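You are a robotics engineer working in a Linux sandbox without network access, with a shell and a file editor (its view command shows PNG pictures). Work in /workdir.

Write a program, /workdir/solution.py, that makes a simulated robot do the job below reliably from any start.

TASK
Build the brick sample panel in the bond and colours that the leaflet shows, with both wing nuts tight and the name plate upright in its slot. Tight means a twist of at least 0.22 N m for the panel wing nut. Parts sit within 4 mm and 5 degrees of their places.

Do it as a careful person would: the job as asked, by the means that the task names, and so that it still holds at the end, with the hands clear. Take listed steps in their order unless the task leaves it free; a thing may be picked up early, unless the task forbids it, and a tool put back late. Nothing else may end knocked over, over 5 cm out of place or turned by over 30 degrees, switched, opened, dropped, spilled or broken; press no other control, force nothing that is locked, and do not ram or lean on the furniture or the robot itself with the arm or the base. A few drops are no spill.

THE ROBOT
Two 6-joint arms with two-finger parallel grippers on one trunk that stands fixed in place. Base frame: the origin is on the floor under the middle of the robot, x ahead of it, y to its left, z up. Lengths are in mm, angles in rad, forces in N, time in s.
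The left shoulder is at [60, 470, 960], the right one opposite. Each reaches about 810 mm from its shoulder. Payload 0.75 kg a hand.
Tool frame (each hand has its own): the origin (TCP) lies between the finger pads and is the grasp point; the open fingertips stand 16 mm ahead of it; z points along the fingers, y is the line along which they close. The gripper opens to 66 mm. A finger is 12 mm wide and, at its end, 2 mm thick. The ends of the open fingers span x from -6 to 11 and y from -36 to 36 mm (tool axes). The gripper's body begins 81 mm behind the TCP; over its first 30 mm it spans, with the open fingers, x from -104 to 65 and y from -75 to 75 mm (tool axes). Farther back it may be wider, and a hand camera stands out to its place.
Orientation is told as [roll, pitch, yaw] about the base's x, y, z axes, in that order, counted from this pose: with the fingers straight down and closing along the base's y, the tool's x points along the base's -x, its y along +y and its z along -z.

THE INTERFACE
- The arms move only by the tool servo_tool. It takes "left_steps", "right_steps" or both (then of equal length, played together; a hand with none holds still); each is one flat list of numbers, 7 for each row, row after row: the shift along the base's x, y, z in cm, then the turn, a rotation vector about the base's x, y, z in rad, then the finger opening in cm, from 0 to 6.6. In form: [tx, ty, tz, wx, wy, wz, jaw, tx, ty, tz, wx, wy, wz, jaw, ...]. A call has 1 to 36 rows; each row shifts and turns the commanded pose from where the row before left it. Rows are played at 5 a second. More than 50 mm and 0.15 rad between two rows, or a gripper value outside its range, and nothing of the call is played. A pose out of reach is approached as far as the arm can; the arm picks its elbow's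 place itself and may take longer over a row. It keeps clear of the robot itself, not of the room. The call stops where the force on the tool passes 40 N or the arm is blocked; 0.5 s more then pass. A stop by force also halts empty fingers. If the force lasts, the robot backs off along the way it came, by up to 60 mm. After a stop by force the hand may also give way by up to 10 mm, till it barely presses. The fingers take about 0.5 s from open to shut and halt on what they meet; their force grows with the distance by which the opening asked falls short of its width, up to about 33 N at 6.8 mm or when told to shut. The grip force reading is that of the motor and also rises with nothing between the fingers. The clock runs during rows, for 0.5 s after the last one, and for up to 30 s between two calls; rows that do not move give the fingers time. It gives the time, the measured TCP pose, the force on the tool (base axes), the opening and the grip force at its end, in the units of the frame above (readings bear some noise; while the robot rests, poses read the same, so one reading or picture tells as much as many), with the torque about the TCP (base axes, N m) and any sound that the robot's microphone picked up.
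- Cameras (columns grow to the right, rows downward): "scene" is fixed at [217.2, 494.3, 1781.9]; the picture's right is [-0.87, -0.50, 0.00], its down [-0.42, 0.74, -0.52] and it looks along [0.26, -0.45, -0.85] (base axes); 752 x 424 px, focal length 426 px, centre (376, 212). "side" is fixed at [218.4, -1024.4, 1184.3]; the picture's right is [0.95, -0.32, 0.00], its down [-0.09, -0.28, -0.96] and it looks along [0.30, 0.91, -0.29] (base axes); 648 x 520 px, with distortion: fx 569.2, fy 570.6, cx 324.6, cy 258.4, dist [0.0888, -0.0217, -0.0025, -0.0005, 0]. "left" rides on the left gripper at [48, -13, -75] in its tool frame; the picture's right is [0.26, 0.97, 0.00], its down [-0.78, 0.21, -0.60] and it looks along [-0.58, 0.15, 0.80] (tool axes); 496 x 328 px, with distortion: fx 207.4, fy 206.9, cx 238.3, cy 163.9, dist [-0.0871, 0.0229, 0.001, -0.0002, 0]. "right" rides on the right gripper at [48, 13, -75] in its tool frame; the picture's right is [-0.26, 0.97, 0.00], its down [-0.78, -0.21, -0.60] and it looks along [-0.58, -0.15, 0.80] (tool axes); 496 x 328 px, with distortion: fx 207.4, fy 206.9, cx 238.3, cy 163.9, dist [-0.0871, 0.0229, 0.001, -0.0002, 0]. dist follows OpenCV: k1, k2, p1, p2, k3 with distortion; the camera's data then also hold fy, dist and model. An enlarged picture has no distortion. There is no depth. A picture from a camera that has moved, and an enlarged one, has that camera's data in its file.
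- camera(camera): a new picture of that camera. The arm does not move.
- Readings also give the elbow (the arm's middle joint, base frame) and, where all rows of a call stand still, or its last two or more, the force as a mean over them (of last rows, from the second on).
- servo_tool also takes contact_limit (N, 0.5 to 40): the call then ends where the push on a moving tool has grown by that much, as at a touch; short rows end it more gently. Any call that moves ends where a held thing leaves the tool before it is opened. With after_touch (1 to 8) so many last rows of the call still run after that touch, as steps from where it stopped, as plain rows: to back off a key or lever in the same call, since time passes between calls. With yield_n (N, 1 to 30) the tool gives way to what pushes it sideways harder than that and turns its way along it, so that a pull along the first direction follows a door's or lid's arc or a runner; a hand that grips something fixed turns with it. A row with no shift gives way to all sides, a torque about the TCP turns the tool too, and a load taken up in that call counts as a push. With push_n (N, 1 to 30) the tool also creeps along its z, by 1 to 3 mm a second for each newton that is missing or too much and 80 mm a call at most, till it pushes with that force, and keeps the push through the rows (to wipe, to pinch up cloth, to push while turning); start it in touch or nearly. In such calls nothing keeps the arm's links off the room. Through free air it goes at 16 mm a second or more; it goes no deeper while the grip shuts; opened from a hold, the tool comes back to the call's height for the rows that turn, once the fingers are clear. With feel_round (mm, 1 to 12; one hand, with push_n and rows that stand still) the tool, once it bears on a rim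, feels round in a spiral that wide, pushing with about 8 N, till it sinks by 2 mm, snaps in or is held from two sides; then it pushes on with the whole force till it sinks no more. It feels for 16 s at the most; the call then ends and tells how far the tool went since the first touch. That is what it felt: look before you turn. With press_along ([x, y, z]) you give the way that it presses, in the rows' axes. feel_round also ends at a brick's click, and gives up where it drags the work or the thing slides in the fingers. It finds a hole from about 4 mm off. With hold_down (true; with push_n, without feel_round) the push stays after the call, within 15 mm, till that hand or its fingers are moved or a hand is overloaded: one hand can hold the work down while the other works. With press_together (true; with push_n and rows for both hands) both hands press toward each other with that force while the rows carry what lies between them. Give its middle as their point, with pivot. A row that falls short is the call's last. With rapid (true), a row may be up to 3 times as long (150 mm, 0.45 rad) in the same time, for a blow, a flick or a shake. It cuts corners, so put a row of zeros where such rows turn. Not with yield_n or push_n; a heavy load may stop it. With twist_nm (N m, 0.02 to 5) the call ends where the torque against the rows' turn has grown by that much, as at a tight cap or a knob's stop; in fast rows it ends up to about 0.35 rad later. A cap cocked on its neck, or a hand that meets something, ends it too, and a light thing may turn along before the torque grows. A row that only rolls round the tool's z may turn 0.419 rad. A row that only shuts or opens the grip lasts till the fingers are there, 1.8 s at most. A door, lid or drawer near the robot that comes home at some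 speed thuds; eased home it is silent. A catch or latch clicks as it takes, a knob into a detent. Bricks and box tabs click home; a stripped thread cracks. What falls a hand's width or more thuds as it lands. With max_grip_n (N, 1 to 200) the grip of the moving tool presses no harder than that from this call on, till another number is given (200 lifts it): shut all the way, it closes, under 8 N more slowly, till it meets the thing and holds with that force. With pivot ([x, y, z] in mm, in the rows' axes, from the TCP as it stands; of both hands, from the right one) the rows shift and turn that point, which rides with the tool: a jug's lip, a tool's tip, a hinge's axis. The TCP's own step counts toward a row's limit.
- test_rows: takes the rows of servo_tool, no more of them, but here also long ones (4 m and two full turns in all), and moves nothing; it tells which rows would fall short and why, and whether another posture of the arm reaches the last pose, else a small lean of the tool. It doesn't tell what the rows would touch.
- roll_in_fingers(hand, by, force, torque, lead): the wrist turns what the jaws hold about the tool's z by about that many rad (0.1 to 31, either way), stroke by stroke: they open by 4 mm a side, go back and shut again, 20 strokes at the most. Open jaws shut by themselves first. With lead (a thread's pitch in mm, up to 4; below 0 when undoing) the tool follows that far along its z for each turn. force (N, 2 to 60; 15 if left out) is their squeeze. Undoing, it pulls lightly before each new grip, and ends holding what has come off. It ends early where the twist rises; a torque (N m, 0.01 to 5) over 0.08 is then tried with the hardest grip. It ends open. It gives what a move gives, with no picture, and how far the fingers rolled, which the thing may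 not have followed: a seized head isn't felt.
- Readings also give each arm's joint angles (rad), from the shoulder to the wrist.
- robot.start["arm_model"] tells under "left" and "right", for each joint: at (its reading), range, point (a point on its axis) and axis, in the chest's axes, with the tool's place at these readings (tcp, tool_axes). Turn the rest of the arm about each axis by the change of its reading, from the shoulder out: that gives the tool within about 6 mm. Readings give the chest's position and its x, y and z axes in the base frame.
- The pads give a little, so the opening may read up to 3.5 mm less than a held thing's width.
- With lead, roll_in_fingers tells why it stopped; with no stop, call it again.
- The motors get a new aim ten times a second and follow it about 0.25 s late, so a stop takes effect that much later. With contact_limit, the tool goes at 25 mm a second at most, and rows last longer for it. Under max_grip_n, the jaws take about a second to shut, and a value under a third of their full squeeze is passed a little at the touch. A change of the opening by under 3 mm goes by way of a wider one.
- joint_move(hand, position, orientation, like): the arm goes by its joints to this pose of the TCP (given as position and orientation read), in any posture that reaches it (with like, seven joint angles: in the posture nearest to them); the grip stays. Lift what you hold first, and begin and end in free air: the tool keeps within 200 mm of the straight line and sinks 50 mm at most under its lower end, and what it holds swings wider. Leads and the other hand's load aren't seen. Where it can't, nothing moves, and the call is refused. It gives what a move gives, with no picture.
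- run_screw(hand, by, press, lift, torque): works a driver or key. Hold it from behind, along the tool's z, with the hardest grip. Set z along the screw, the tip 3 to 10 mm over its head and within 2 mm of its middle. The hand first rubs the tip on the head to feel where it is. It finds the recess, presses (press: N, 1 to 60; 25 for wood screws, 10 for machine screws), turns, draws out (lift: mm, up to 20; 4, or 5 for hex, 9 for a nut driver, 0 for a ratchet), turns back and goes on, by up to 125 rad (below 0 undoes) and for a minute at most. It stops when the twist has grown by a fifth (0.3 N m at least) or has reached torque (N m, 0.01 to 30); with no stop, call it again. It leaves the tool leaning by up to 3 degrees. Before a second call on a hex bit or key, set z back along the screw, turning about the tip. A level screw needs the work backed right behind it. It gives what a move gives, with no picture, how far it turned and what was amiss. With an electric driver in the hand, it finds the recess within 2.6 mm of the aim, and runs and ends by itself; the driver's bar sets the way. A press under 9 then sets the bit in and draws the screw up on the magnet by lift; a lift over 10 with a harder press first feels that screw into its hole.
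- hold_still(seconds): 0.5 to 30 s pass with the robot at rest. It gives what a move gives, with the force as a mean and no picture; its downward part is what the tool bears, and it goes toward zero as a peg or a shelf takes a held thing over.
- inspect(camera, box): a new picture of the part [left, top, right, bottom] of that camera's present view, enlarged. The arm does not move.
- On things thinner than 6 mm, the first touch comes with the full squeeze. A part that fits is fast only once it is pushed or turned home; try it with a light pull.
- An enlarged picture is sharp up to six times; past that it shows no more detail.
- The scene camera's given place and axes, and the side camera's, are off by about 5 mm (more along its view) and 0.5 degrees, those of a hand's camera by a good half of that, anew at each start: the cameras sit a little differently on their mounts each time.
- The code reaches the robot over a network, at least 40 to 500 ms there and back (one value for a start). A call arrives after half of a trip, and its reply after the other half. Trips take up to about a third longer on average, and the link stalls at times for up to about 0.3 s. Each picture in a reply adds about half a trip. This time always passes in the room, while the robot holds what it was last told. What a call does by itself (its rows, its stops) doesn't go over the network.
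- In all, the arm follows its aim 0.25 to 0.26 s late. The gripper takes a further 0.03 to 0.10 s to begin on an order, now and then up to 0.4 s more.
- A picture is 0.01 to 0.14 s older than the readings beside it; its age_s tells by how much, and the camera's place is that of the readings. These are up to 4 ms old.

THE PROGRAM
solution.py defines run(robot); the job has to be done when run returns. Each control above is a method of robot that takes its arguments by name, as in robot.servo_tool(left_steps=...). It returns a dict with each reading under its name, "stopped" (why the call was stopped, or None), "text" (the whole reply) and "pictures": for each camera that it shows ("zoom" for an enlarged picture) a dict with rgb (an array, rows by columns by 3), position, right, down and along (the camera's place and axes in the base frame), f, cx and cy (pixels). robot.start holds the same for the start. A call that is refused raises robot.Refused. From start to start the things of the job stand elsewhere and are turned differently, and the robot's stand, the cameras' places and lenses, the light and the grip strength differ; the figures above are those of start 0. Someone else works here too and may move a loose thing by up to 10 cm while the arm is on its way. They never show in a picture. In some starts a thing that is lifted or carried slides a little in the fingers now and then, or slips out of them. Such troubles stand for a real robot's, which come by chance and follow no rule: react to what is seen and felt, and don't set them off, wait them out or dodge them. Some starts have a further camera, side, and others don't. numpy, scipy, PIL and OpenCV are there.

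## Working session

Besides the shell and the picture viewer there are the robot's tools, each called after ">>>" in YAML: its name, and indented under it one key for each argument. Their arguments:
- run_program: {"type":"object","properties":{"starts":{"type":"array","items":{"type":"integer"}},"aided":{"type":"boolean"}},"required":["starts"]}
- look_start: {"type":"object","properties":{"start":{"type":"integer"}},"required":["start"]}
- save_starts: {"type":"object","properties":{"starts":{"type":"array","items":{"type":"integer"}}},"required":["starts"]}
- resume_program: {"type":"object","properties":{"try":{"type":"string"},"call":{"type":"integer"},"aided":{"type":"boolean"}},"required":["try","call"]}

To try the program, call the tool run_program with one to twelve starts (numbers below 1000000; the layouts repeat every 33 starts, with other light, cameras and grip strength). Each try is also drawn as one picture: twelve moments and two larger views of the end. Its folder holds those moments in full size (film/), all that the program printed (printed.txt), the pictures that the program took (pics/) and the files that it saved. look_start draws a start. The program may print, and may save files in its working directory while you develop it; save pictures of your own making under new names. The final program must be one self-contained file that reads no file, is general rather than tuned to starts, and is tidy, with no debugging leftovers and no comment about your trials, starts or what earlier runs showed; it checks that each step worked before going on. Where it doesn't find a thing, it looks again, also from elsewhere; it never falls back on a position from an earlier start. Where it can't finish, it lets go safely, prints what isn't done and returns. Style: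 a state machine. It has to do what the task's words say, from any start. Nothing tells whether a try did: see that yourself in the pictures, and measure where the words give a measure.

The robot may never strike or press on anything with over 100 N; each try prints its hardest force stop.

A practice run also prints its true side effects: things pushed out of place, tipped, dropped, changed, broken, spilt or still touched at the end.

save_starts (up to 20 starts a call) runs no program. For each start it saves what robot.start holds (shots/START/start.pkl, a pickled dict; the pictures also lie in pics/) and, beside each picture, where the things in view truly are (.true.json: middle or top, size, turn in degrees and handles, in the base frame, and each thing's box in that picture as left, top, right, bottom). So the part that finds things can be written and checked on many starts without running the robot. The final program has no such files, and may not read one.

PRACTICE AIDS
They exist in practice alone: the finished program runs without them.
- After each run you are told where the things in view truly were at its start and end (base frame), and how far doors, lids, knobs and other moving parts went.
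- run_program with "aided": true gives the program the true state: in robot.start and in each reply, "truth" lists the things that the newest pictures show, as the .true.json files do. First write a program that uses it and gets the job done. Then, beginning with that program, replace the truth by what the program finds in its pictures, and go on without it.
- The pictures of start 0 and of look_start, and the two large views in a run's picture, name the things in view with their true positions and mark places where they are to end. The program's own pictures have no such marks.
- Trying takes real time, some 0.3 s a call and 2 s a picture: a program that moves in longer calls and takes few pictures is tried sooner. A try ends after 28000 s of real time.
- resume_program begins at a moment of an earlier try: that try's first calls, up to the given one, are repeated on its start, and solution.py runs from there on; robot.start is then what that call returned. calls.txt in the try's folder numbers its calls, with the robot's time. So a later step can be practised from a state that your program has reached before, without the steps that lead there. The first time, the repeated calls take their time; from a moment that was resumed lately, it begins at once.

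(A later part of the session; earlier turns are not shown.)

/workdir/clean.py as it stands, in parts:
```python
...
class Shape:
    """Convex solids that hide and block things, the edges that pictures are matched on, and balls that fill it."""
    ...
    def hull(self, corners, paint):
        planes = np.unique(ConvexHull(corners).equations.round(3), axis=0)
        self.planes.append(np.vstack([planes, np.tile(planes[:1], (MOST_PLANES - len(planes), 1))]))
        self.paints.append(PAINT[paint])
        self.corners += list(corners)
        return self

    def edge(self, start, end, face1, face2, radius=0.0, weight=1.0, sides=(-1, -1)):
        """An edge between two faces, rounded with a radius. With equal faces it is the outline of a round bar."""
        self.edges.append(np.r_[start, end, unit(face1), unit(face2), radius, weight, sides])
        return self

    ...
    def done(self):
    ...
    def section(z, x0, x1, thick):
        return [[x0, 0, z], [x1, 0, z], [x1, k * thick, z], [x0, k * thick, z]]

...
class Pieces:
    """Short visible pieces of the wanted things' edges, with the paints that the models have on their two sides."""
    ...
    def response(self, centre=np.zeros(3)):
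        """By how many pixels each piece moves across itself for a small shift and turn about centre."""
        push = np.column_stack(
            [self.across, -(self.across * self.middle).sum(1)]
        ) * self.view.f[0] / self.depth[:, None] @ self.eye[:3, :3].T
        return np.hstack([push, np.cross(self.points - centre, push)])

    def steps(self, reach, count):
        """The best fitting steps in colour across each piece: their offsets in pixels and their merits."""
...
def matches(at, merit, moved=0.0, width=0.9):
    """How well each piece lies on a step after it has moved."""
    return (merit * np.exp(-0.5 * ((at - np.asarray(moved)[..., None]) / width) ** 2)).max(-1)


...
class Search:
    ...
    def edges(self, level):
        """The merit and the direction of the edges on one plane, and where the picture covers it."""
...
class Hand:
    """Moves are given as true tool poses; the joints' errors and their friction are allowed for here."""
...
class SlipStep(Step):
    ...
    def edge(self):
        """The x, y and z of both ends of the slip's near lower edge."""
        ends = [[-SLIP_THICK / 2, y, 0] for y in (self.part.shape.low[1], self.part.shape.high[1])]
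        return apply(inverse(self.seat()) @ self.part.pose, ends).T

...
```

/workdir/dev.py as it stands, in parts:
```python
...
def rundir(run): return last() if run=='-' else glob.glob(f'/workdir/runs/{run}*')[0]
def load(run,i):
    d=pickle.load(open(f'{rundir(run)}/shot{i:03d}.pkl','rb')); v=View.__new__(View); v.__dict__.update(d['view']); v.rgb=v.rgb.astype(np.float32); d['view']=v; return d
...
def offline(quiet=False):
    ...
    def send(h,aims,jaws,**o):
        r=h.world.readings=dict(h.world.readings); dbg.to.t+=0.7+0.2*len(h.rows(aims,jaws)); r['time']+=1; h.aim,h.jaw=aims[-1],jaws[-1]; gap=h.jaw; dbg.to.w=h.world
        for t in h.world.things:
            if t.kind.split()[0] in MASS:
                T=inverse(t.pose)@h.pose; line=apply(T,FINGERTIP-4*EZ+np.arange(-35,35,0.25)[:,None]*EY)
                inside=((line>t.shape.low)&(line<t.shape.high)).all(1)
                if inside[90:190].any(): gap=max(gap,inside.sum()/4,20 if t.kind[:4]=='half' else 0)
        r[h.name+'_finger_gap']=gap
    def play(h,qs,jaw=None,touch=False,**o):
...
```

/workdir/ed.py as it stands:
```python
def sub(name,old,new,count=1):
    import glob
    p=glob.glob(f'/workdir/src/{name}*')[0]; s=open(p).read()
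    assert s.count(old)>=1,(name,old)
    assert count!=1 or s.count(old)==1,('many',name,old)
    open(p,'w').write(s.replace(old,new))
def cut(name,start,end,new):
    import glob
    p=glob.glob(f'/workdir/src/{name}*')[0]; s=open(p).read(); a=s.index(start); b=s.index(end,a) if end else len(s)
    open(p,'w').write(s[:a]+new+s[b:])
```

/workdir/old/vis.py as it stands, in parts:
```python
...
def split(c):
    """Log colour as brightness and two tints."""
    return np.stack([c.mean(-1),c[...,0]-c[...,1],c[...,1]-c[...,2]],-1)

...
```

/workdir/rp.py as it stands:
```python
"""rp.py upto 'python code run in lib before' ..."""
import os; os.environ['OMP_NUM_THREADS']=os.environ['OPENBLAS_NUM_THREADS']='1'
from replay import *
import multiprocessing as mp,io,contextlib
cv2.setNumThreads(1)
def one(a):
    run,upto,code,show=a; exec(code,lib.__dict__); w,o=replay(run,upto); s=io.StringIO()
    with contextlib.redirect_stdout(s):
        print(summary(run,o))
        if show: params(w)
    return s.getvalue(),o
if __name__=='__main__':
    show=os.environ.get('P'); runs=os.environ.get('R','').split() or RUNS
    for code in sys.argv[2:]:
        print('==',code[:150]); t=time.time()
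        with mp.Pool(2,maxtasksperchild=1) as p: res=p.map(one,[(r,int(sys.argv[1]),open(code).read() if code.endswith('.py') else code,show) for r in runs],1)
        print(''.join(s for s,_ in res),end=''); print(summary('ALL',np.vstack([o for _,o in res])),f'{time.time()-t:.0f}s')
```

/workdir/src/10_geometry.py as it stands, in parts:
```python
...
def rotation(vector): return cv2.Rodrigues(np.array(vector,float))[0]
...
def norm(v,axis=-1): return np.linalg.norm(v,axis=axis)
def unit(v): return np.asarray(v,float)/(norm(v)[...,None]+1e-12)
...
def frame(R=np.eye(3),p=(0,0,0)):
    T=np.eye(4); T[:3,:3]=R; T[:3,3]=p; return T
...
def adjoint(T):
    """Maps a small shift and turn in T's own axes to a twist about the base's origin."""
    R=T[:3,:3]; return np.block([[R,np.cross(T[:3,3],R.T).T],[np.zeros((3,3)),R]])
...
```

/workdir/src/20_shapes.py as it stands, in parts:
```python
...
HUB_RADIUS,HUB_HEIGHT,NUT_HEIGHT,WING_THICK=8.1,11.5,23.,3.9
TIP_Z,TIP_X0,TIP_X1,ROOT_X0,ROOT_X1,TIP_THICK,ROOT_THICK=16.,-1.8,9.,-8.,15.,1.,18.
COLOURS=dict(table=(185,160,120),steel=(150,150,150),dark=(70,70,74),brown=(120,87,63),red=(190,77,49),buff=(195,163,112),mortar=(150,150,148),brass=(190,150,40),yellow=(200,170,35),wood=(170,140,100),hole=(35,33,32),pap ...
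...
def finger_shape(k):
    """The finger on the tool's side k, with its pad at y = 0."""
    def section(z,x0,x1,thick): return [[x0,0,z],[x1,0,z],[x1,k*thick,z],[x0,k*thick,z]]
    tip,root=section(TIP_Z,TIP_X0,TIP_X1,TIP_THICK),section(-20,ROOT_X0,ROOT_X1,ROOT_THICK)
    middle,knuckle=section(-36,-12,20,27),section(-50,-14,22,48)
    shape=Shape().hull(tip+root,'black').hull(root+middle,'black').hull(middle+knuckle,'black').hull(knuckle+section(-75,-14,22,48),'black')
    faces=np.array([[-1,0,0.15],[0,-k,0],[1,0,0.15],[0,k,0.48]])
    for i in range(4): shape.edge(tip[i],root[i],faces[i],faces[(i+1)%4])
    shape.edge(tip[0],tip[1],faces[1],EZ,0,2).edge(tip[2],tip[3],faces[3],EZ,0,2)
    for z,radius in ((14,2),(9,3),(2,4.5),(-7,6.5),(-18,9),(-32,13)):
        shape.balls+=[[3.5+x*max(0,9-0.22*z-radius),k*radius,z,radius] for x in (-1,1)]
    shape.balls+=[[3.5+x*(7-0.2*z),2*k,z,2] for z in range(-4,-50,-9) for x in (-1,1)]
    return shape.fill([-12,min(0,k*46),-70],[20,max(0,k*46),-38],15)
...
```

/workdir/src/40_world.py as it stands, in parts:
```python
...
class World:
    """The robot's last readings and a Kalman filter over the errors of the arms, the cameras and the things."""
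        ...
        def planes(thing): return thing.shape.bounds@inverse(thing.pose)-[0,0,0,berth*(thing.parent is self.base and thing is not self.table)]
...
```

```bash
cd /workdir; cat > /tmp/nofing.py <<'E'
Hand.free=lambda h:False
_l=World.learn
def learn(w,name,view,only=None,least_quality=0.25):
    return 0 if only else _l(w,name,view,only,least_quality)
World.learn=learn
E
P=1 python3 rp.py 100 /tmp/nofing.py
```

```text
== /tmp/nofing.py
050          early q 0.635 | later q 0.561 min 0.38 shift 0.81 max 2.9 turn 0.16
   l stand [-0.2 -1.4 1.6] [0.09 0.04 -0.01] off [1.3 0.0 -0.1 -4.0 1.0 -1.2] give [-0.01 0.03 0.24 0.06 0.00] play [0.08 -0.01 0.00] cam [-2.0 0.8 -2.5] [0.04 -0.05 -0.20]
   r stand [0.1 1.2 0.1] [0.01 0.03 0.00] off [0.1 -0.4 0.3 0.2 0.4 -1.1] give [0.01 0.00 0.12 0.02 0.01] play [0.07 0.16 0.03] cam [-2.1 0.4 2.4] [0.32 0.30 0.23]
051          early q 0.412 | later q 0.450 min 0.15 shift 1.32 max 9.6 turn 0.27
   l stand [0.5 -3.3 0.5] [-0.02 -0.03 -0.00] off [0.6 -0.2 0.5 -3.1 -0.3 2.7] give [-0.02 -0.01 0.07 0.07 -0.03] play [0.04 -0.16 -0.16] cam [1.9 -1.0 6.0] [0.13 -0.02 -0.20]
   r stand [1.0 2.9 0.3] [0.02 -0.00 0.01] off [1.8 -0.3 0.2 -3.7 -1.2 -0.9] give [0.01 0.12 0.33 -0.09 -0.03] play [-0.01 0.07 -0.22] cam [-1.9 -4.9 -0.5] [0.84 0.26 0.38]
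052          early q 0.604 | later q 0.557 min 0.34 shift 1.02 max 5.1 turn 0.18
   l stand [-0.5 0.4 1.5] [-0.03 0.01 -0.00] off [0.6 0.3 -0.3 -2.4 1.2 -1.7] give [0.01 -0.03 -0.06 0.16 -0.00] play [0.05 0.07 -0.01] cam [-1.0 2.2 2.2] [-0.06 0.06 -0.05]
   r stand [0.4 -0.3 0.0] [0.16 0.09 -0.01] off [-1.0 -0.6 0.4 4.1 0.9 -1.1] give [-0.01 -0.00 0.05 0.04 0.01] play [0.00 0.07 0.02] cam [-1.9 1.3 -0.5] [0.37 -0.20 -0.09]
053          early q 0.568 | later q 0.539 min 0.36 shift 0.88 max 3.0 turn 0.17
   l stand [0.0 0.8 1.3] [-0.00 0.02 0.00] off [-0.2 0.0 -0.1 0.6 0.1 -1.2] give [-0.00 -0.03 0.01 0.24 -0.01] play [0.02 0.01 -0.05] cam [0.4 1.5 2.7] [0.26 0.06 -0.01]
   r stand [0.0 -0.5 2.3] [0.02 -0.01 -0.00] off [-0.6 -0.3 0.8 2.2 -1.2 3.0] give [-0.01 0.01 -0.03 0.03 -0.04] play [0.04 0.01 -0.21] cam [-4.3 1.9 -0.8] [0.44 -0.11 0.04]
054_start24  early q 0.550 | later q 0.543 min 0.28 shift 0.89 max 2.6 turn 0.16
   l stand [1.0 -0.2 2.0] [-0.06 -0.04 0.01] off [-1.2 -0.1 0.3 3.8 0.5 1.7] give [0.01 -0.00 0.13 0.05 -0.01] play [-0.02 0.07 -0.03] cam [3.3 -1.7 -0.8] [0.18 -0.12 -0.22]
   r stand [-0.5 -1.4 0.6] [0.01 0.05 0.00] off [0.1 0.1 -0.1 -0.2 0.4 -1.4] give [-0.02 0.03 0.05 -0.11 0.01] play [0.01 0.13 0.05] cam [0.6 1.0 2.9] [0.20 0.00 0.03]
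054_start25  early q 0.439 | later q 0.499 min 0.15 shift 1.01 max 4.0 turn 0.18
   l stand [-0.0 -0.8 0.1] [-0.14 0.08 0.00] off [-0.6 -0.7 0.6 0.7 1.1 -0.3] give [-0.02 0.05 0.05 0.25 -0.04] play [0.09 -0.03 -0.24] cam [1.1 -0.0 -4.2] [0.04 -0.17 -0.30]
   r stand [0.3 1.2 0.8] [0.04 0.01 -0.00] off [-0.5 -0.3 0.2 2.6 -0.3 0.1] give [-0.00 -0.00 -0.01 0.16 -0.03] play [0.04 0.13 -0.16] cam [-2.5 0.1 -0.1] [0.23 0.37 0.33]
054_start26  early q 0.532 | later q 0.520 min 0.35 shift 1.10 max 5.5 turn 0.17
   l stand [-0.6 1.8 0.2] [0.01 -0.02 0.00] off [-0.2 -0.2 0.7 1.9 -2.7 -1.3] give [-0.01 0.03 -0.02 -0.32 0.01] play [-0.00 0.08 0.06] cam [0.0 5.2 -3.2] [-0.11 -0.05 -0.06]
   r stand [-0.4 -1.5 -0.0] [0.04 0.03 -0.00] off [-0.6 -0.8 0.7 2.3 -0.7 2.5] give [-0.00 0.02 0.03 -0.21 -0.02] play [0.07 -0.03 -0.12] cam [2.0 0.6 8.2] [0.17 0.23 0.13]
054_start27  early q 0.444 | later q 0.470 min 0.21 shift 0.98 max 3.9 turn 0.17
   l stand [1.3 0.4 0.0] [-0.06 0.06 0.00] off [-0.8 -0.0 -0.2 1.7 1.6 4.2] give [-0.02 0.06 0.02 -0.12 -0.03] play [-0.01 0.18 -0.19] cam [2.8 1.0 3.5] [0.43 -0.23 -0.26]
   r stand [2.2 -0.2 0.9] [0.04 0.02 -0.00] off [-0.7 -0.4 0.6 2.0 0.9 2.2] give [-0.02 0.06 -0.08 0.01 -0.01] play [0.03 0.08 -0.04] cam [1.9 3.2 -1.3] [0.29 -0.05 -0.01]
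ALL          early q 0.523 | later q 0.517 min 0.15 shift 0.99 max 9.6 turn 0.19 97s
```

View /workdir/v/a.png

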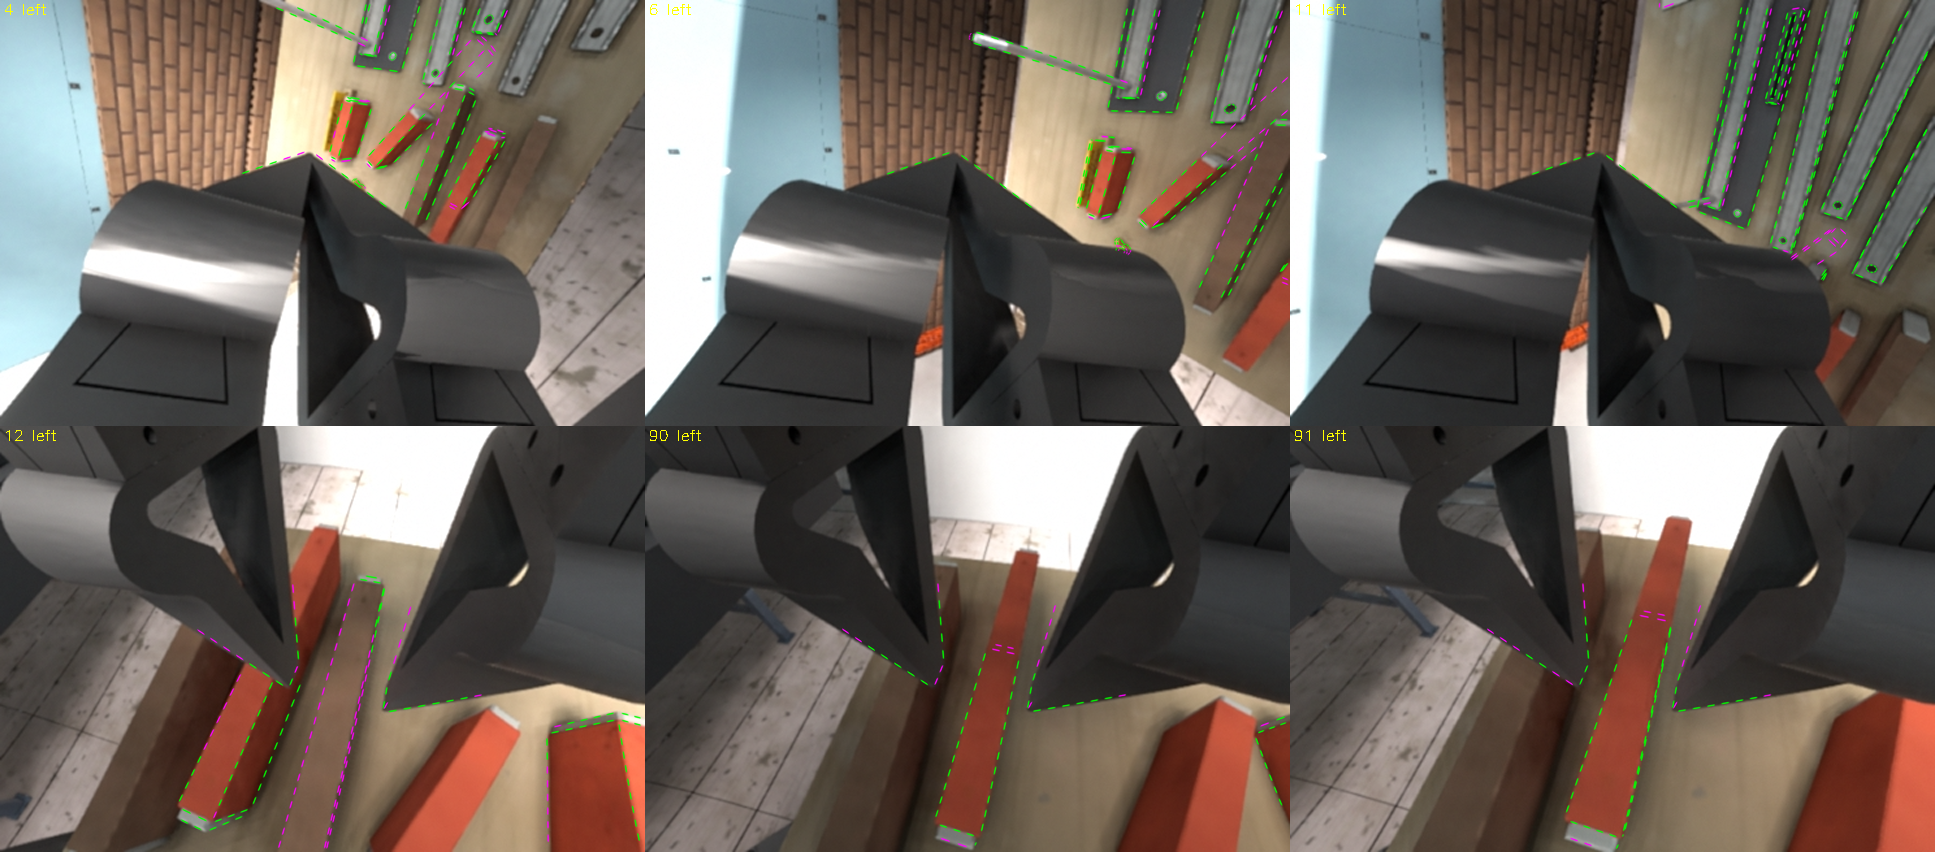

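```bash
cd /workdir; sed -i 's/mp.Pool(2)/mp.Pool(2,maxtasksperchild=1)/' t24.py; python3 t24.py && python3 t25.py
```

```text
050          early q 0.635 | later q 0.560 min 0.32 shift 0.80 max 2.9 turn 0.15
   l stand [-0.0 -1.8 1.5] [0.08 0.08 -0.01] off [1.3 0.1 -0.1 -4.0 0.9 -1.2] give [-0.03 0.03 0.37 0.12 -0.00] play [0.02 -0.03 -0.03] cam [-2.0 1.1 -2.9] [0.07 -0.06 -0.18]
   r stand [0.2 1.2 0.2] [0.05 0.06 0.00] off [0.0 -0.4 0.3 0.1 0.4 -1.1] give [0.01 0.02 0.13 0.03 0.02] play [0.03 0.15 0.04] cam [-1.8 0.6 2.0] [0.34 0.25 0.19]
051          early q 0.412 | later q 0.458 min 0.15 shift 1.18 max 9.6 turn 0.24
   l stand [0.7 -4.2 0.3] [-0.07 -0.02 -0.00] off [0.6 -0.2 0.6 -3.2 -0.5 2.7] give [-0.01 -0.01 0.13 -0.07 -0.02] play [0.00 0.01 -0.12] cam [1.6 -0.9 5.9] [0.08 0.00 -0.24]
   r stand [0.7 3.2 0.7] [0.10 0.02 0.01] off [1.7 -0.1 -0.0 -3.7 -1.3 -1.0] give [0.01 0.10 0.32 -0.09 -0.03] play [-0.06 0.09 -0.18] cam [-1.8 -4.6 -1.0] [0.84 0.19 0.38]
052          early q 0.604 | later q 0.552 min 0.34 shift 0.98 max 5.1 turn 0.17
   l stand [-0.7 0.3 1.2] [-0.05 0.06 -0.00] off [0.6 0.2 -0.2 -2.3 1.3 -1.8] give [0.00 -0.01 -0.13 0.13 -0.01] play [0.10 -0.01 -0.08] cam [-1.3 1.7 2.3] [-0.15 0.12 -0.04]
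   r stand [0.6 -0.1 0.6] [0.24 0.15 -0.01] off [-1.1 -0.4 0.1 4.0 0.9 -1.3] give [-0.01 0.01 0.13 0.05 0.00] play [-0.00 0.05 -0.01] cam [-2.2 1.6 -1.2] [0.35 -0.23 -0.08]
053          early q 0.568 | later q 0.543 min 0.33 shift 0.77 max 3.0 turn 0.15
   l stand [0.1 0.3 1.2] [0.00 0.06 0.00] off [-0.3 -0.1 0.0 0.7 0.1 -1.3] give [0.00 -0.01 0.04 0.17 -0.01] play [0.09 0.04 -0.07] cam [0.3 1.0 2.8] [0.20 0.04 -0.00]
   r stand [0.1 -0.5 1.9] [0.03 -0.03 -0.00] off [-0.7 -0.4 0.9 2.2 -1.3 2.9] give [-0.01 0.02 -0.01 0.05 -0.03] play [0.01 0.02 -0.17] cam [-4.1 1.3 -0.7] [0.40 -0.16 0.04]
054_start24  early q 0.550 | later q 0.542 min 0.26 shift 0.79 max 2.6 turn 0.15
   l stand [0.8 -0.4 1.6] [-0.06 -0.06 0.01] off [-1.2 -0.1 0.4 3.8 0.5 1.6] give [-0.00 0.02 0.04 0.02 -0.01] play [0.02 0.06 -0.05] cam [3.3 -1.7 -1.0] [0.18 -0.07 -0.28]
   r stand [-0.8 -1.4 0.5] [0.05 0.07 0.00] off [0.0 0.0 -0.1 -0.2 0.4 -1.4] give [-0.02 0.02 0.10 -0.05 -0.01] play [0.02 0.14 -0.06] cam [1.0 0.9 3.0] [0.21 -0.07 -0.01]
054_start25  early q 0.439 | later q 0.509 min 0.15 shift 0.92 max 4.0 turn 0.16
   l stand [0.3 -1.0 -0.4] [-0.17 0.11 0.00] off [-0.7 -0.8 0.7 0.6 1.1 -0.3] give [-0.01 0.05 0.05 0.19 -0.04] play [0.08 -0.02 -0.26] cam [1.0 0.6 -5.5] [0.04 -0.06 -0.31]
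   r stand [0.4 1.1 0.9] [0.07 0.04 -0.00] off [-0.6 -0.2 0.1 2.6 -0.4 0.0] give [-0.00 0.01 -0.01 0.08 -0.04] play [0.03 0.18 -0.19] cam [-2.6 -0.1 -0.4] [0.27 0.31 0.28]
054_start26  early q 0.532 | later q 0.520 min 0.35 shift 1.10 max 5.5 turn 0.17
   l stand [-0.6 1.8 0.2] [0.01 -0.02 0.00] off [-0.2 -0.2 0.7 1.9 -2.7 -1.3] give [-0.01 0.03 -0.02 -0.32 0.01] play [-0.00 0.08 0.06] cam [0.0 5.2 -3.2] [-0.11 -0.05 -0.06]
   r stand [-0.4 -1.5 -0.0] [0.04 0.03 -0.00] off [-0.6 -0.8 0.7 2.3 -0.7 2.5] give [-0.00 0.02 0.03 -0.21 -0.02] play [0.07 -0.03 -0.12] cam [2.0 0.6 8.2] [0.17 0.23 0.13]
054_start27  early q 0.444 | later q 0.470 min 0.21 shift 0.98 max 3.9 turn 0.17
   l stand [1.3 0.3 -0.0] [-0.07 0.07 0.00] off [-0.8 -0.1 -0.2 1.7 1.6 4.2] give [-0.02 0.06 0.01 -0.12 -0.03] play [0.00 0.18 -0.19] cam [2.8 1.0 3.4] [0.43 -0.23 -0.26]
   r stand [2.3 -0.3 0.9] [0.04 0.02 -0.00] off [-0.7 -0.4 0.6 2.0 0.9 2.2] give [-0.02 0.06 -0.08 0.01 -0.01] play [0.03 0.08 -0.03] cam [1.9 3.2 -1.3] [0.29 -0.05 -0.01]
[0.28 0.34 0.3  0.   0.   0.  ]
```

View /workdir/v/a.png

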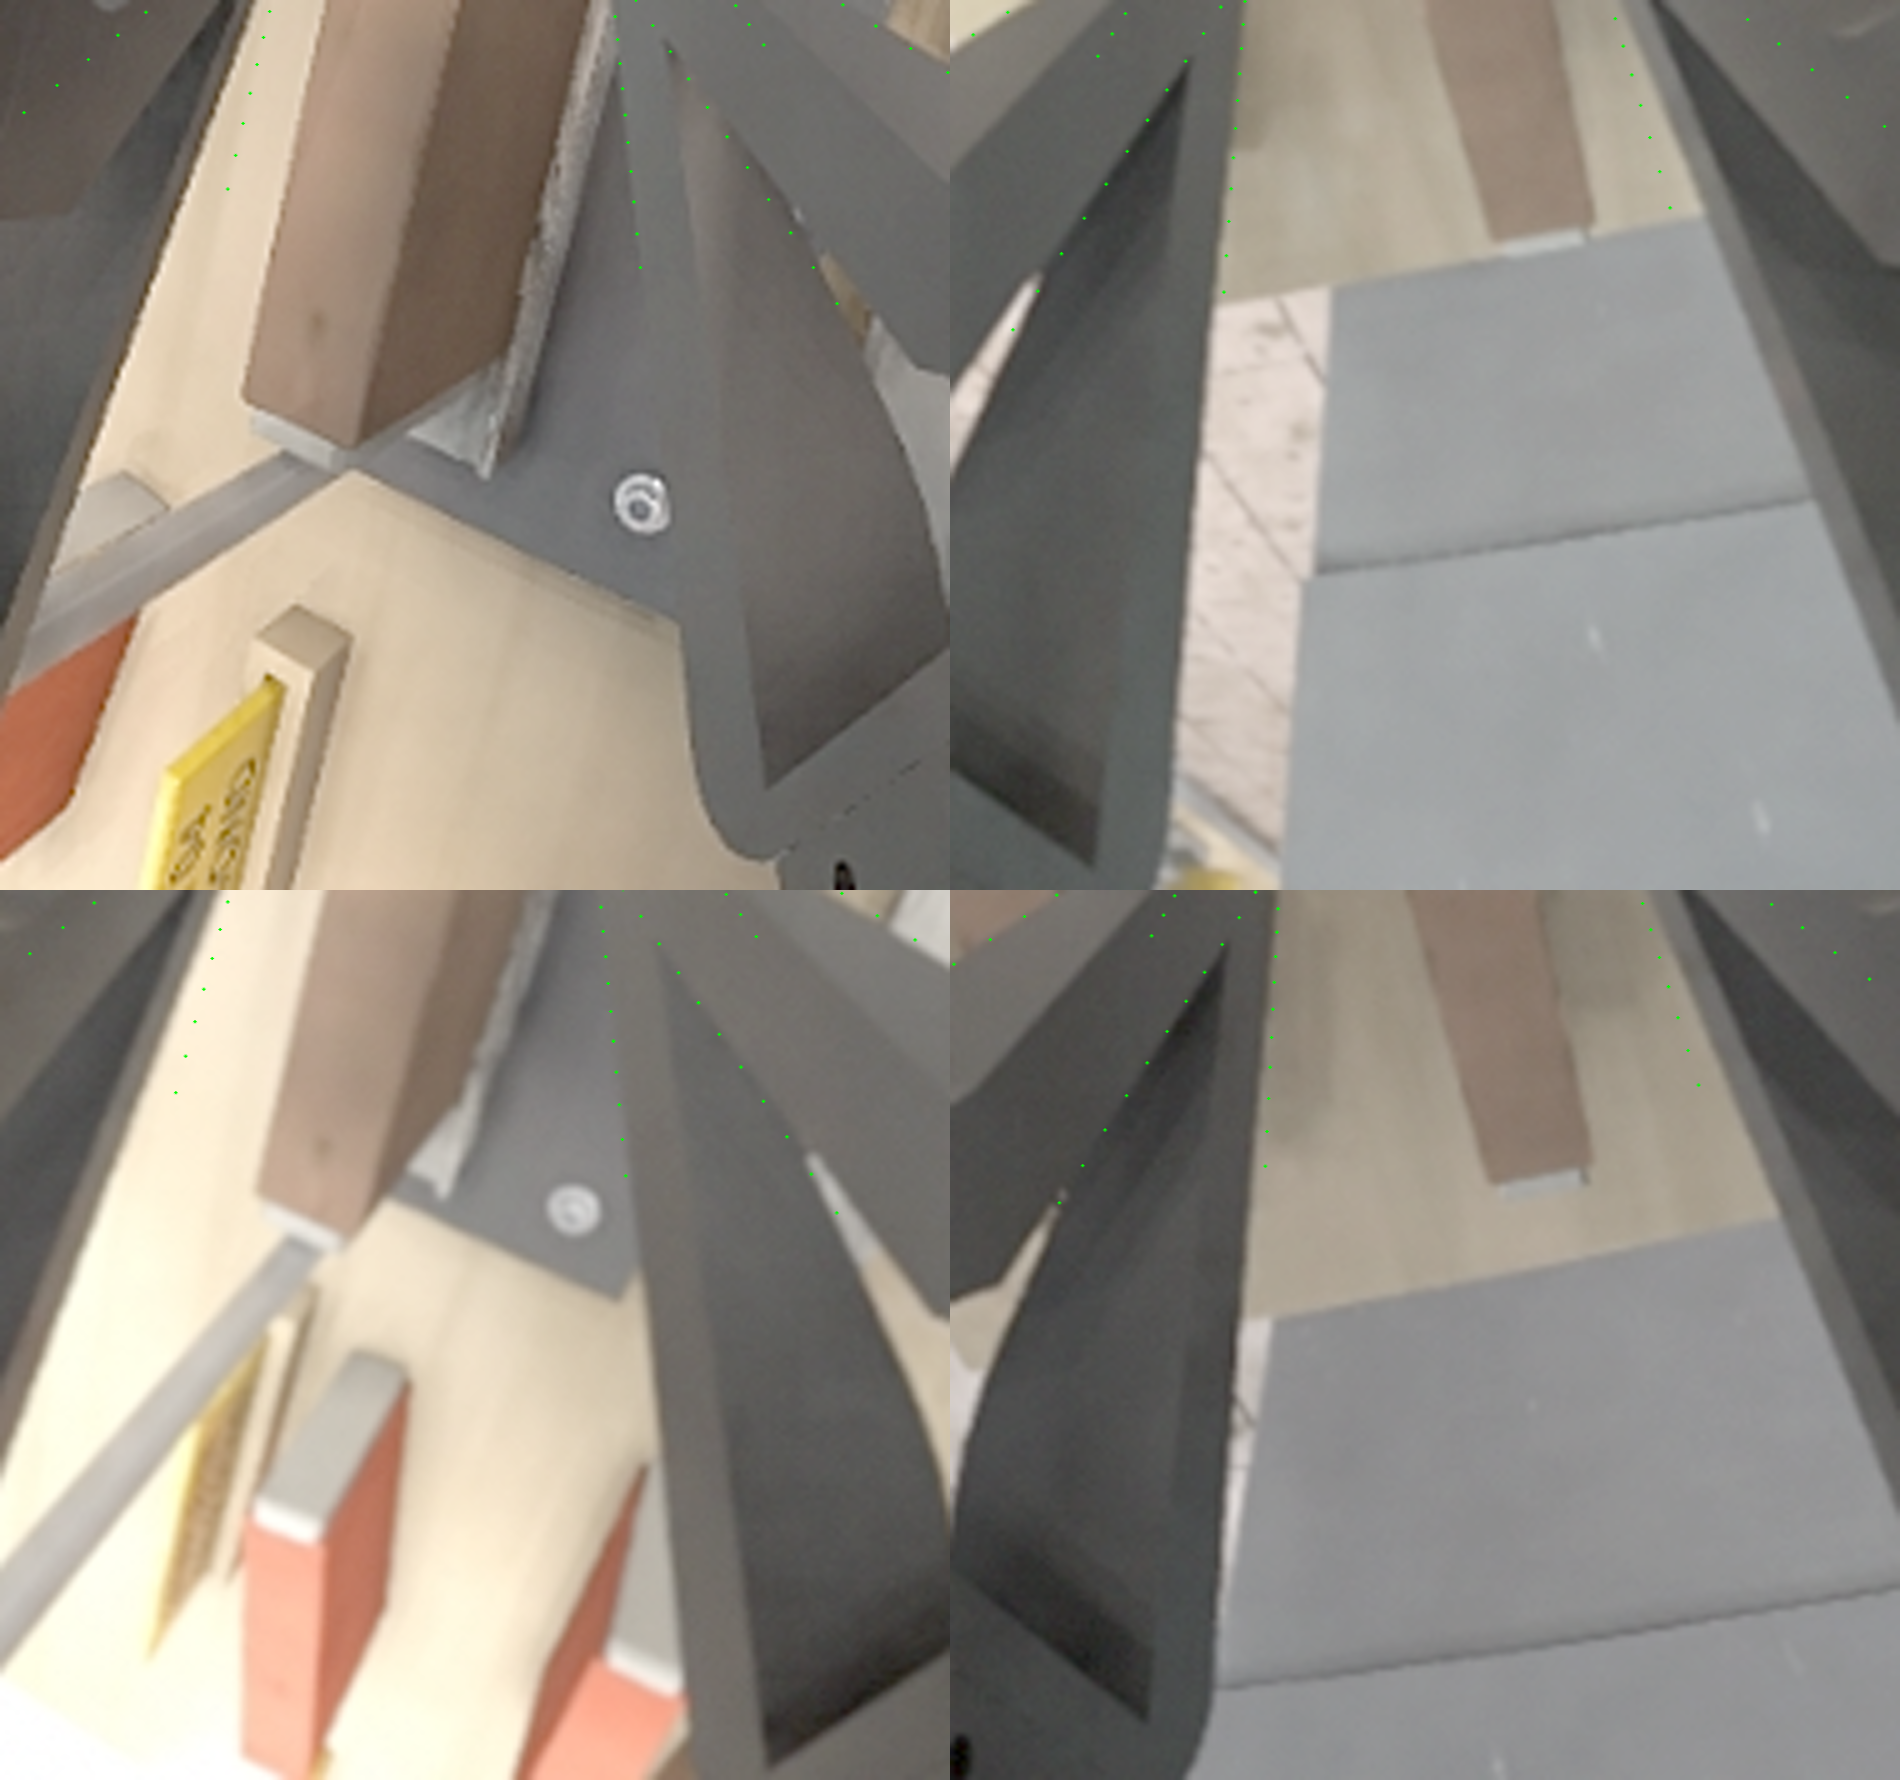

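```bash
cd /workdir; cat > t26.py <<'E'
from replay import *
M=pickle.load(open('/tmp/mounts.pkl','rb')); data=[]; keys=[]
for run in ('050','052','053','054_start24','054_start25','054_start26','054_start27'):
  for name in SIDE:
    keys.append((run,name)); seen=collections.Counter()
    for i in range(0,min(120,len(glob.glob(rundir(run)+'/shot*')))):
        c=load(run,i); g=c['r'][name+'_finger_gap']
        if c['cam']==name and not c['load'][name] and c['view'].distortion is not None and seen[int(g/10)]<3:
            seen[int(g/10)]+=1; data.append((len(keys)-1,c['view'],g))
print(len(data),collections.Counter(int(d[2]/10) for d in data))
names='tz tx0 tx1 tin tout rx0 rx1 rin rout tout1 rout1'.split(); p=np.array([16,-1.8,9,0,1,-8,15,0,18,1,18.])
def shape(p,k):
    tz,tx0,tx1,tin,tout,rx0,rx1,rin,rout,tout1,rout1=p
    tip=np.array([[tx0,k*tin,tz],[tx1,k*tin,tz],[tx1,k*tout1,tz],[tx0,k*tout,tz]]); root=np.array([[rx0,k*rin,-20],[rx1,k*rin,-20],[rx1,k*rout1,-20],[rx0,k*rout,-20]])
    s=Shape().hull(np.vstack([tip,root]).tolist(),'black'); s.planes[0]=s.planes[0][:10]
    faces=np.array([[-1,0,0.15],[0,-k,0],[1,0,0.15],[0,k,0.48]])
    for i in range(4): s.edge(tip[i],root[i],faces[i],faces[(i+1)%4])
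    s.edge(tip[0],tip[1],faces[1],EZ,0,2).edge(tip[2],tip[3],faces[3],EZ,0,2)
    return s
def model(p,k):
    q=p.copy(); q[9:]=q[[4,8]]; s=shape(q,k); s.edges=shape(p,k).edges if 0 else s.edges; return s.done()
eyes=[M[r][n][0].copy() for r,n in keys]; N=9; sig=np.r_[np.full(N,2.),np.tile(np.r_[0.6,0.6,0.8,np.full(3,0.12*DEG)],len(keys))]; x=np.zeros(len(sig)); p0=p.copy()
for it,(reach,widths) in enumerate([(10,[4,3,2,1.5]),(8,[3,2,1.5,1]),(5,[1.5,1,0.8]),(5,[1,0.8])]):
    p[:N]=p0[:N]+x[:N]*sig[:N]; S={k:model(p,k) for k in (-1,1)}; dE={k:[model(p+1e-2*np.eye(len(p))[j],k).edges[:,:6]-S[k].edges[:,:6] for j in range(N)] for k in (-1,1)}
    Js,A,Mm,Wt,tag=[],[],[],[],[]
    for h,v,g in data:
        d=(x*sig)[N+6*h:N+6*h+6]; eye=eyes[h]@frame(rotation(d[3:]),d[:3]); scene=[(S[k],frame(p=k*g/2*EY)) for k in (-1,1)]
        P=Pieces(v,eye,scene,[0,1]); R=P.response(); J=np.zeros((len(P),len(x))); J[:,N+6*h:N+6*h+6]=-R@adjoint(eye)
        for i in range(len(P)):
            k=2*P.owner[i]-1; e=S[k].edges[P.edge[i]]; t=(P.points[i]-k*g/2*EY-e[:3])@(e[3:6]-e[:3])/norm(e[3:6]-e[:3])**2
            for j in range(N): de=dE[k][j][P.edge[i]]*100; J[i,j]=R[i,:3]@(de[:3]*(1-t)+de[3:]*t)
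            tag.append((k*SIDE[keys[h][1]],P.edge[i],t,np.sign(R[i,:3]@unit(e[6:9]+e[9:12]))))
        at,m=P.steps(reach,3); Js.append(J*sig); A.append(at); Mm.append(m); Wt.append(P.weight)
    J,at,m,wt=np.vstack(Js),np.vstack(A),np.vstack(Mm),np.concatenate(Wt); tag=np.array(tag)
    print('before',np.average(matches(at,m),weights=wt))
    step,info=fit(J,at,m,wt,-x,widths); x=x+step
    print(it,f'{np.average(matches(at,m,J@step),weights=wt):.3f}',dict(zip(names,(p0[:N]+x[:N]*sig[:N]).round(2))))
print((np.sqrt(np.diag(np.linalg.inv(info)))*sig)[:N])
res=(at[:,0]-J@step)*tag[:,3]
for k in (-1,1):
  for e in range(6):
    s=(tag[:,0]==k)&(tag[:,1]==e)&(m[:,0]>0.4)&(abs(res)<5)
    if s.sum()>20: print(k,e,s.sum(),[f'{np.median(res[u]):.1f}±{np.std(res[u]):.1f}' for a in np.arange(0,1,0.2) if (u:=s&(tag[:,2]>a)&(tag[:,2]<a+0.2)).sum()>5])
print((x*sig)[N:].reshape(-1,6)*[1,1,1,57,57,57])
E
python3 t26.py
```

```text
124 Counter({3: 42, 0: 38, 4: 18, 6: 14, 5: 12})
before 0.3615999160104727
0 0.669 {'tz': np.float64(15.31), 'tx0': np.float64(-1.61), 'tx1': np.float64(8.16), 'tin': np.float64(-0.29), 'tout': np.float64(0.76), 'rx0': np.float64(-12.32), 'rx1': np.float64(15.67), 'rin': np.float64(2.34), 'rout': np.float64(15.42)}
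before 0.6440946716422054
1 0.670 {'tz': np.float64(15.45), 'tx0': np.float64(-1.68), 'tx1': np.float64(8.45), 'tin': np.float64(-0.24), 'tout': np.float64(0.06), 'rx0': np.float64(-13.26), 'rx1': np.float64(15.53), 'rin': np.float64(2.85), 'rout': np.float64(15.66)}
before 0.6692998421117548
2 0.673 {'tz': np.float64(15.4), 'tx0': np.float64(-1.67), 'tx1': np.float64(8.49), 'tin': np.float64(-0.25), 'tout': np.float64(0.02), 'rx0': np.float64(-13.34), 'rx1': np.float64(15.52), 'rin': np.float64(2.88), 'rout': np.float64(15.69)}
before 0.6736568785979855
3 0.674 {'tz': np.float64(15.4), 'tx0': np.float64(-1.67), 'tx1': np.float64(8.48), 'tin': np.float64(-0.25), 'tout': np.float64(0.04), 'rx0': np.float64(-13.33), 'rx1': np.float64(15.53), 'rin': np.float64(2.87), 'rout': np.float64(15.69)}
[0.37 0.29 0.24 0.08 0.29 0.36 0.21 0.11 0.29]
-1 0 434 ['0.1±1.0', '-0.0±1.9', '-0.0±2.2', '-0.1±1.8', '-0.1±1.5']
-1 2 598 ['0.2±0.7', '0.4±0.6', '0.1±0.6', '0.1±0.8', '0.1±0.7']
-1 4 128 ['0.1±0.8', '-0.1±1.2']
1 0 539 ['-0.1±0.5', '-0.1±0.4', '-0.1±1.4', '-0.1±1.3', '-0.0±1.0']
1 1 80 ['0.3±0.9']
1 2 632 ['-0.5±1.0', '-0.2±1.3', '-0.1±0.7', '-0.1±0.6', '-0.0±0.6']
1 4 142 ['-0.1±0.9', '0.2±0.2', '-0.0±0.8']
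[[ 0.29  0.88 -0.03 -0.02  0.   -0.06]
 [-0.04  0.26  0.13 -0.02  0.01 -0.02]
 [-0.04 -0.13  1.07  0.01 -0.02 -0.06]
 [ 0.32  0.05 -0.31  0.01  0.03  0.06]
 [ 0.04 -0.29  0.59  0.01 -0.02  0.01]
 [ 0.05  0.26  0.42 -0.    0.02  0.05]
 [ 0.27  0.2   0.19  0.01 -0.01 -0.07]
 [ 0.24 -0.12  0.46  0.01  0.04  0.02]
 [-0.27 -0.13 -0.71  0.02 -0.03 -0.05]
 [ 0.12  0.12 -0.15 -0.02  0.01 -0.01]
 [ 0.32 -1.57  0.92  0.09  0.02 -0.04]
 [-0.05 -0.99 -1.88  0.05 -0.01  0.03]
 [-0.42  0.59  0.29 -0.03 -0.02 -0.  ]
 [-0.22  0.43 -1.65  0.   -0.02  0.06]]
```

```bash
cd /workdir; cp -r src /tmp/src_054; python3 - <<'E'
from ed import *
sub('20_',"TIP_Z,TIP_X0,TIP_X1,ROOT_X0,ROOT_X1,TIP_THICK,ROOT_THICK=16.,-1.8,9.,-8.,15.,1.,18.","TIP_Z,TIP_X0,TIP_X1=16.,-1.8,9.")
cut('20_',"    def section(z,x0,x1,thick)","    shape=Shape().hull(tip+root","""    def section(z,x0,x1,inner,outer): return [[x0,k*inner,z],[x1,k*inner,z],[x1,k*outer,z],[x0,k*outer,z]]
    tip,root=section(15.4,-1.7,8.5,-0.25,0.1),section(-20,-13.3,15.5,2.9,15.7)
    middle,knuckle=section(-36,-16,20,3,27),section(-50,-16,22,3,48)
""")
sub('20_',"section(-75,-14,22,48)","section(-75,-16,22,3,48)")
E
P=1 python3 rp.py 100 pass
```

```text
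== pass
050          early q 0.613 | later q 0.436 min 0.10 shift 1.20 max 9.6 turn 0.25
   l stand [-0.5 -0.9 1.4] [0.06 0.04 -0.01] off [2.1 0.2 -0.2 -4.1 1.1 -1.2] give [-0.02 -0.02 0.25 -0.05 -0.00] play [0.08 0.10 -0.00] cam [-1.6 2.1 -3.1] [0.11 -0.06 -0.30]
   r stand [0.3 0.5 1.4] [-0.02 0.09 0.00] off [0.2 0.2 -1.2 0.3 2.8 0.5] give [0.05 0.02 0.21 -0.48 0.00] play [0.02 0.58 0.05] cam [-2.9 0.5 2.6] [0.18 0.90 0.23]
051          early q 0.464 | later q 0.496 min 0.18 shift 1.29 max 4.7 turn 0.25
   l stand [0.4 -2.1 0.6] [0.05 -0.03 -0.00] off [0.6 -0.0 0.6 -3.5 -0.4 2.8] give [-0.04 0.01 0.14 0.06 -0.03] play [-0.14 0.00 -0.14] cam [0.4 2.0 5.7] [0.13 -0.05 0.05]
   r stand [0.2 2.2 -0.7] [-0.04 -0.03 0.01] off [1.6 0.2 -0.4 -3.8 -0.8 -0.6] give [0.03 -0.02 -0.23 0.04 0.01] play [0.09 -0.00 0.04] cam [-0.9 -2.3 -0.9] [0.37 0.28 0.40]
052          early q 0.620 | later q 0.575 min 0.42 shift 0.99 max 3.9 turn 0.19
   l stand [-0.5 -0.1 1.3] [-0.01 -0.01 -0.00] off [0.6 0.2 -0.1 -2.3 1.2 -1.9] give [-0.00 -0.00 -0.09 0.15 0.00] play [0.07 0.05 0.03] cam [-1.3 1.7 2.9] [-0.15 0.16 -0.13]
   r stand [0.2 -0.0 -0.1] [0.22 0.14 -0.01] off [-1.1 -0.5 0.2 4.0 1.0 -1.2] give [-0.01 0.01 -0.11 0.03 0.02] play [-0.01 0.10 0.08] cam [-2.0 1.8 -1.4] [0.49 -0.15 0.06]
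053          early q 0.590 | later q 0.560 min 0.44 shift 0.88 max 4.8 turn 0.18
   l stand [0.0 0.8 1.9] [-0.00 0.01 0.00] off [-0.2 0.0 -0.1 0.5 0.1 -1.1] give [-0.01 -0.02 -0.00 0.27 -0.01] play [0.04 0.02 -0.07] cam [0.5 0.8 3.1] [0.27 -0.02 0.07]
   r stand [0.0 -0.6 2.2] [0.04 0.00 -0.00] off [-0.6 -0.3 0.8 2.3 -1.1 2.9] give [-0.02 0.02 -0.01 0.07 -0.04] play [0.02 -0.02 -0.19] cam [-4.2 1.8 -0.8] [0.42 -0.06 0.20]
054_start24  early q 0.570 | later q 0.560 min 0.33 shift 0.87 max 2.4 turn 0.17
   l stand [0.8 -0.2 1.8] [-0.06 -0.04 0.01] off [-1.1 -0.1 0.4 3.8 0.5 1.6] give [0.01 -0.01 0.12 0.12 -0.01] play [-0.04 0.04 -0.03] cam [3.6 -1.5 -0.8] [0.20 -0.08 -0.36]
   r stand [-0.8 -1.7 1.1] [0.01 0.05 0.00] off [0.1 0.1 0.0 -0.2 0.5 -1.4] give [-0.02 0.04 0.09 -0.15 0.01] play [-0.01 0.12 0.04] cam [1.1 0.9 3.4] [0.21 0.07 0.11]
054_start25  early q 0.459 | later q 0.527 min 0.32 shift 0.86 max 4.5 turn 0.17
   l stand [0.1 -0.3 0.6] [-0.10 0.10 0.00] off [-0.6 -0.3 0.4 0.7 0.9 -0.5] give [-0.04 0.05 0.07 0.13 -0.03] play [0.05 -0.07 -0.24] cam [0.7 0.5 -6.7] [0.01 -0.06 -0.37]
   r stand [0.2 0.6 1.3] [0.08 0.04 -0.00] off [-0.7 -0.1 0.0 2.6 -0.3 -0.0] give [-0.00 -0.02 -0.07 0.03 -0.03] play [-0.00 0.25 -0.16] cam [-2.7 -0.0 -1.0] [0.19 0.45 0.35]
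054_start26  early q 0.542 | later q 0.499 min 0.39 shift 1.57 max 6.3 turn 0.26
   l stand [-0.1 0.9 0.8] [0.03 0.01 -0.00] off [0.1 -0.8 1.0 1.8 -1.7 -0.8] give [0.06 -0.04 -0.11 -0.34 0.03] play [-0.10 0.19 0.20] cam [0.4 3.6 -1.7] [0.12 -0.05 -0.15]
   r stand [-1.1 -0.8 -0.1] [0.05 0.08 -0.00] off [-0.7 -0.8 0.7 2.2 -0.6 2.1] give [-0.00 0.00 -0.05 -0.08 -0.02] play [0.18 0.09 -0.11] cam [2.0 -0.1 5.8] [0.35 0.22 0.28]
054_start27  early q 0.457 | later q 0.493 min 0.26 shift 1.17 max 4.9 turn 0.24
   l stand [2.7 -1.2 -0.1] [-0.07 0.07 0.00] off [-0.9 -0.1 -0.1 1.9 1.5 4.1] give [-0.02 0.04 0.10 -0.22 -0.02] play [-0.14 0.15 -0.11] cam [2.5 1.6 3.8] [0.46 -0.27 -0.24]
   r stand [2.8 0.9 -0.6] [0.06 -0.08 -0.00] off [-0.9 -0.2 0.6 1.9 0.7 2.0] give [-0.08 0.15 -0.08 0.22 -0.03] play [0.22 -0.17 -0.13] cam [2.0 3.6 -2.9] [0.30 -0.32 0.11]
ALL          early q 0.539 | later q 0.521 min 0.10 shift 1.06 max 9.6 turn 0.21 100s
```

```bash
cd /workdir; export OMP_NUM_THREADS=1; (python3 replay.py 050 36 > /tmp/a.txt &  python3 replay.py 051 36 > /tmp/b.txt; wait); paste <(head -32 /tmp/a.txt | cut -c1-60) <(head -32 /tmp/b.txt| cut -c1-60) | column -t -s$'\t'; grep -E "look ([0-9]|1[0-9]) |found|doubt" runs/051_start21/log.txt | cut -c1-140 | head -60
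```

```text
#0 0s look 0 left q0.75 n34 x2.1 hand[0.0 0.0 0.0][0.0 0.0 0.0]
#1 1s look 1 right q0.70 n31 x1.5 hand[0.0 0.0 0.0][0.0 0.0 0.0]
#8 11s look 2 scene q0.00 n0 x0.0
#8 11s doubtful
#8 11s found base [628.7 -27.6 740.1] -0.14 49.85
#8 11s found rail [548.1 -43.5 740.0] -0.2 28.9
#8 11s found rail [415.2 -25.9 740.0] 0.27 28.4
#8 11s found rail [472.9 -22.2 740.0] -1.0 28.51
#8 11s found rail [353.9 -43.1 740.0] 4.92 24.95
#8 11s found full red [419.4 332.5 740.0] -0.02 20.9
#8 11s found full brown [466.8 334.1 740.0] 2.75 18.06
#8 11s found full brown [372.4 358.6 740.0] -4.26 24.54
#8 11s found full brown [471.6 -421.5 740.0] -0.39 13.49
#8 11s found full brown [412.0 -398.6 740.0] 0.32 12.42
#8 11s found full buff [365.9 -438.1 740.0] -2.58 8.39
#8 11s found half red [537.4 267.0 740.0] -7.63 13.89
#8 11s found half red [701.3 250.6 740.0] 4.64 12.51
#8 11s found half buff [604.7 -358.0 740.0] 4.54 5.44
#8 11s found half buff [532.8 -341.3 740.0] 15.46 3.93
#8 11s found plate [648.0 312.3 740.0] -0.16 8.38
#8 11s found nut [663.6 412.6 740.0] -7.01 11.54
#8 11s found nut [619.9 -496.3 740.0] 3.28 5.29
#8 11s look 3 scene q0.61 n1163 x3.2
#10 48s look 4 left q0.60 n329 x2.5 hand[0.3 -0.9 6.3][0.3 -0.9 0.3]
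#10 48s doubtful
#12 57s look 5 left q0.57 n299 x2.4 hand[0.6 -0.4 -1.7][0.3 -0.2 -0.0]
#12 57s doubtful
#14 69s look 6 right q0.41 n208 x2.5 hand[2.9 3.4 4.1][-3.2 -2.5 2.6]
#14 69s doubtful ('full brown', '0.23', 'brown')
#14 69s found leaflet [674.5 -267.4 740.1] -1.98 11.47
#14 69s look 7 right q0.63 n33 x0.8 hand[-0.0 -0.0 -0.4][-0.1 0.2 -0.0]
#16 81s look 8 right q0.60 n361 x2.2 hand[-0.3 -0.2 4.9][-0.2 -1.2 -1.1]
#16 81s doubtful
#18 86s look 9 left q0.54 n230 x2.3 hand[-1.2 2.1 -0.7][0.6 -0.1 0.7]
#20 88s look 10 left q0.53 n236 x1.3 hand[0.1 -0.1 0.1][0.1 -0.1 -0.2]
#27 103s look 11 right q0.58 n413 x3.3 hand[-0.4 0.8 -0.3][-0.3 -0.0 0.2] full brown[3.2 -0.3 0.2][0.4 -0.6 0.4] m0.64
#28 103s look 12 left q0.56 n232 x1.4 hand[-0.2 -0.0 -0.8][0.1 0.0 0.1] full brown[-0.8 -0.0 0.1][-0.1 0.2 -0.3] m0.70
#32 109s look 13 right q0.61 n288 x2.6 hand[-0.2 -0.4 -0.6][-0.1 0.1 -0.1] full brown[0.2 1.2 -0.0][0.0 0.1 0.1] m0.75
#33 109s look 14 left q0.53 n189 x2.3 hand[-0.2 0.1 -0.9][0.1 0.0 -0.0] full brown[-0.5 0.2 -0.2][-0.0 0.3 -0.0] m0.60
#38 119s look 15 right q0.58 n380 x3.2 hand[-0.7 1.0 1.0][0.1 -0.0 0.1]
#39 119s look 16 left q0.54 n331 x1.9 hand[-0.2 0.3 0.2][0.2 0.0 -0.0]
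#41 126s look 17 right q0.49 n258 x1.9 hand[0.5 0.5 -0.3][0.1 -0.1 0.1]
#43 128s look 18 right q0.46 n247 x1.8 hand[0.9 -0.0 -0.3][0.0 -0.1 -0.1]
#54 149s look 19 left q0.64 n428 x3.1 hand[1.6 0.1 -0.4][0.3 -0.2 -0.3] full brown[0.3 0.2 -1.0][-0.4 -0.1 -0.4] m0.80bash: column: command not found
```

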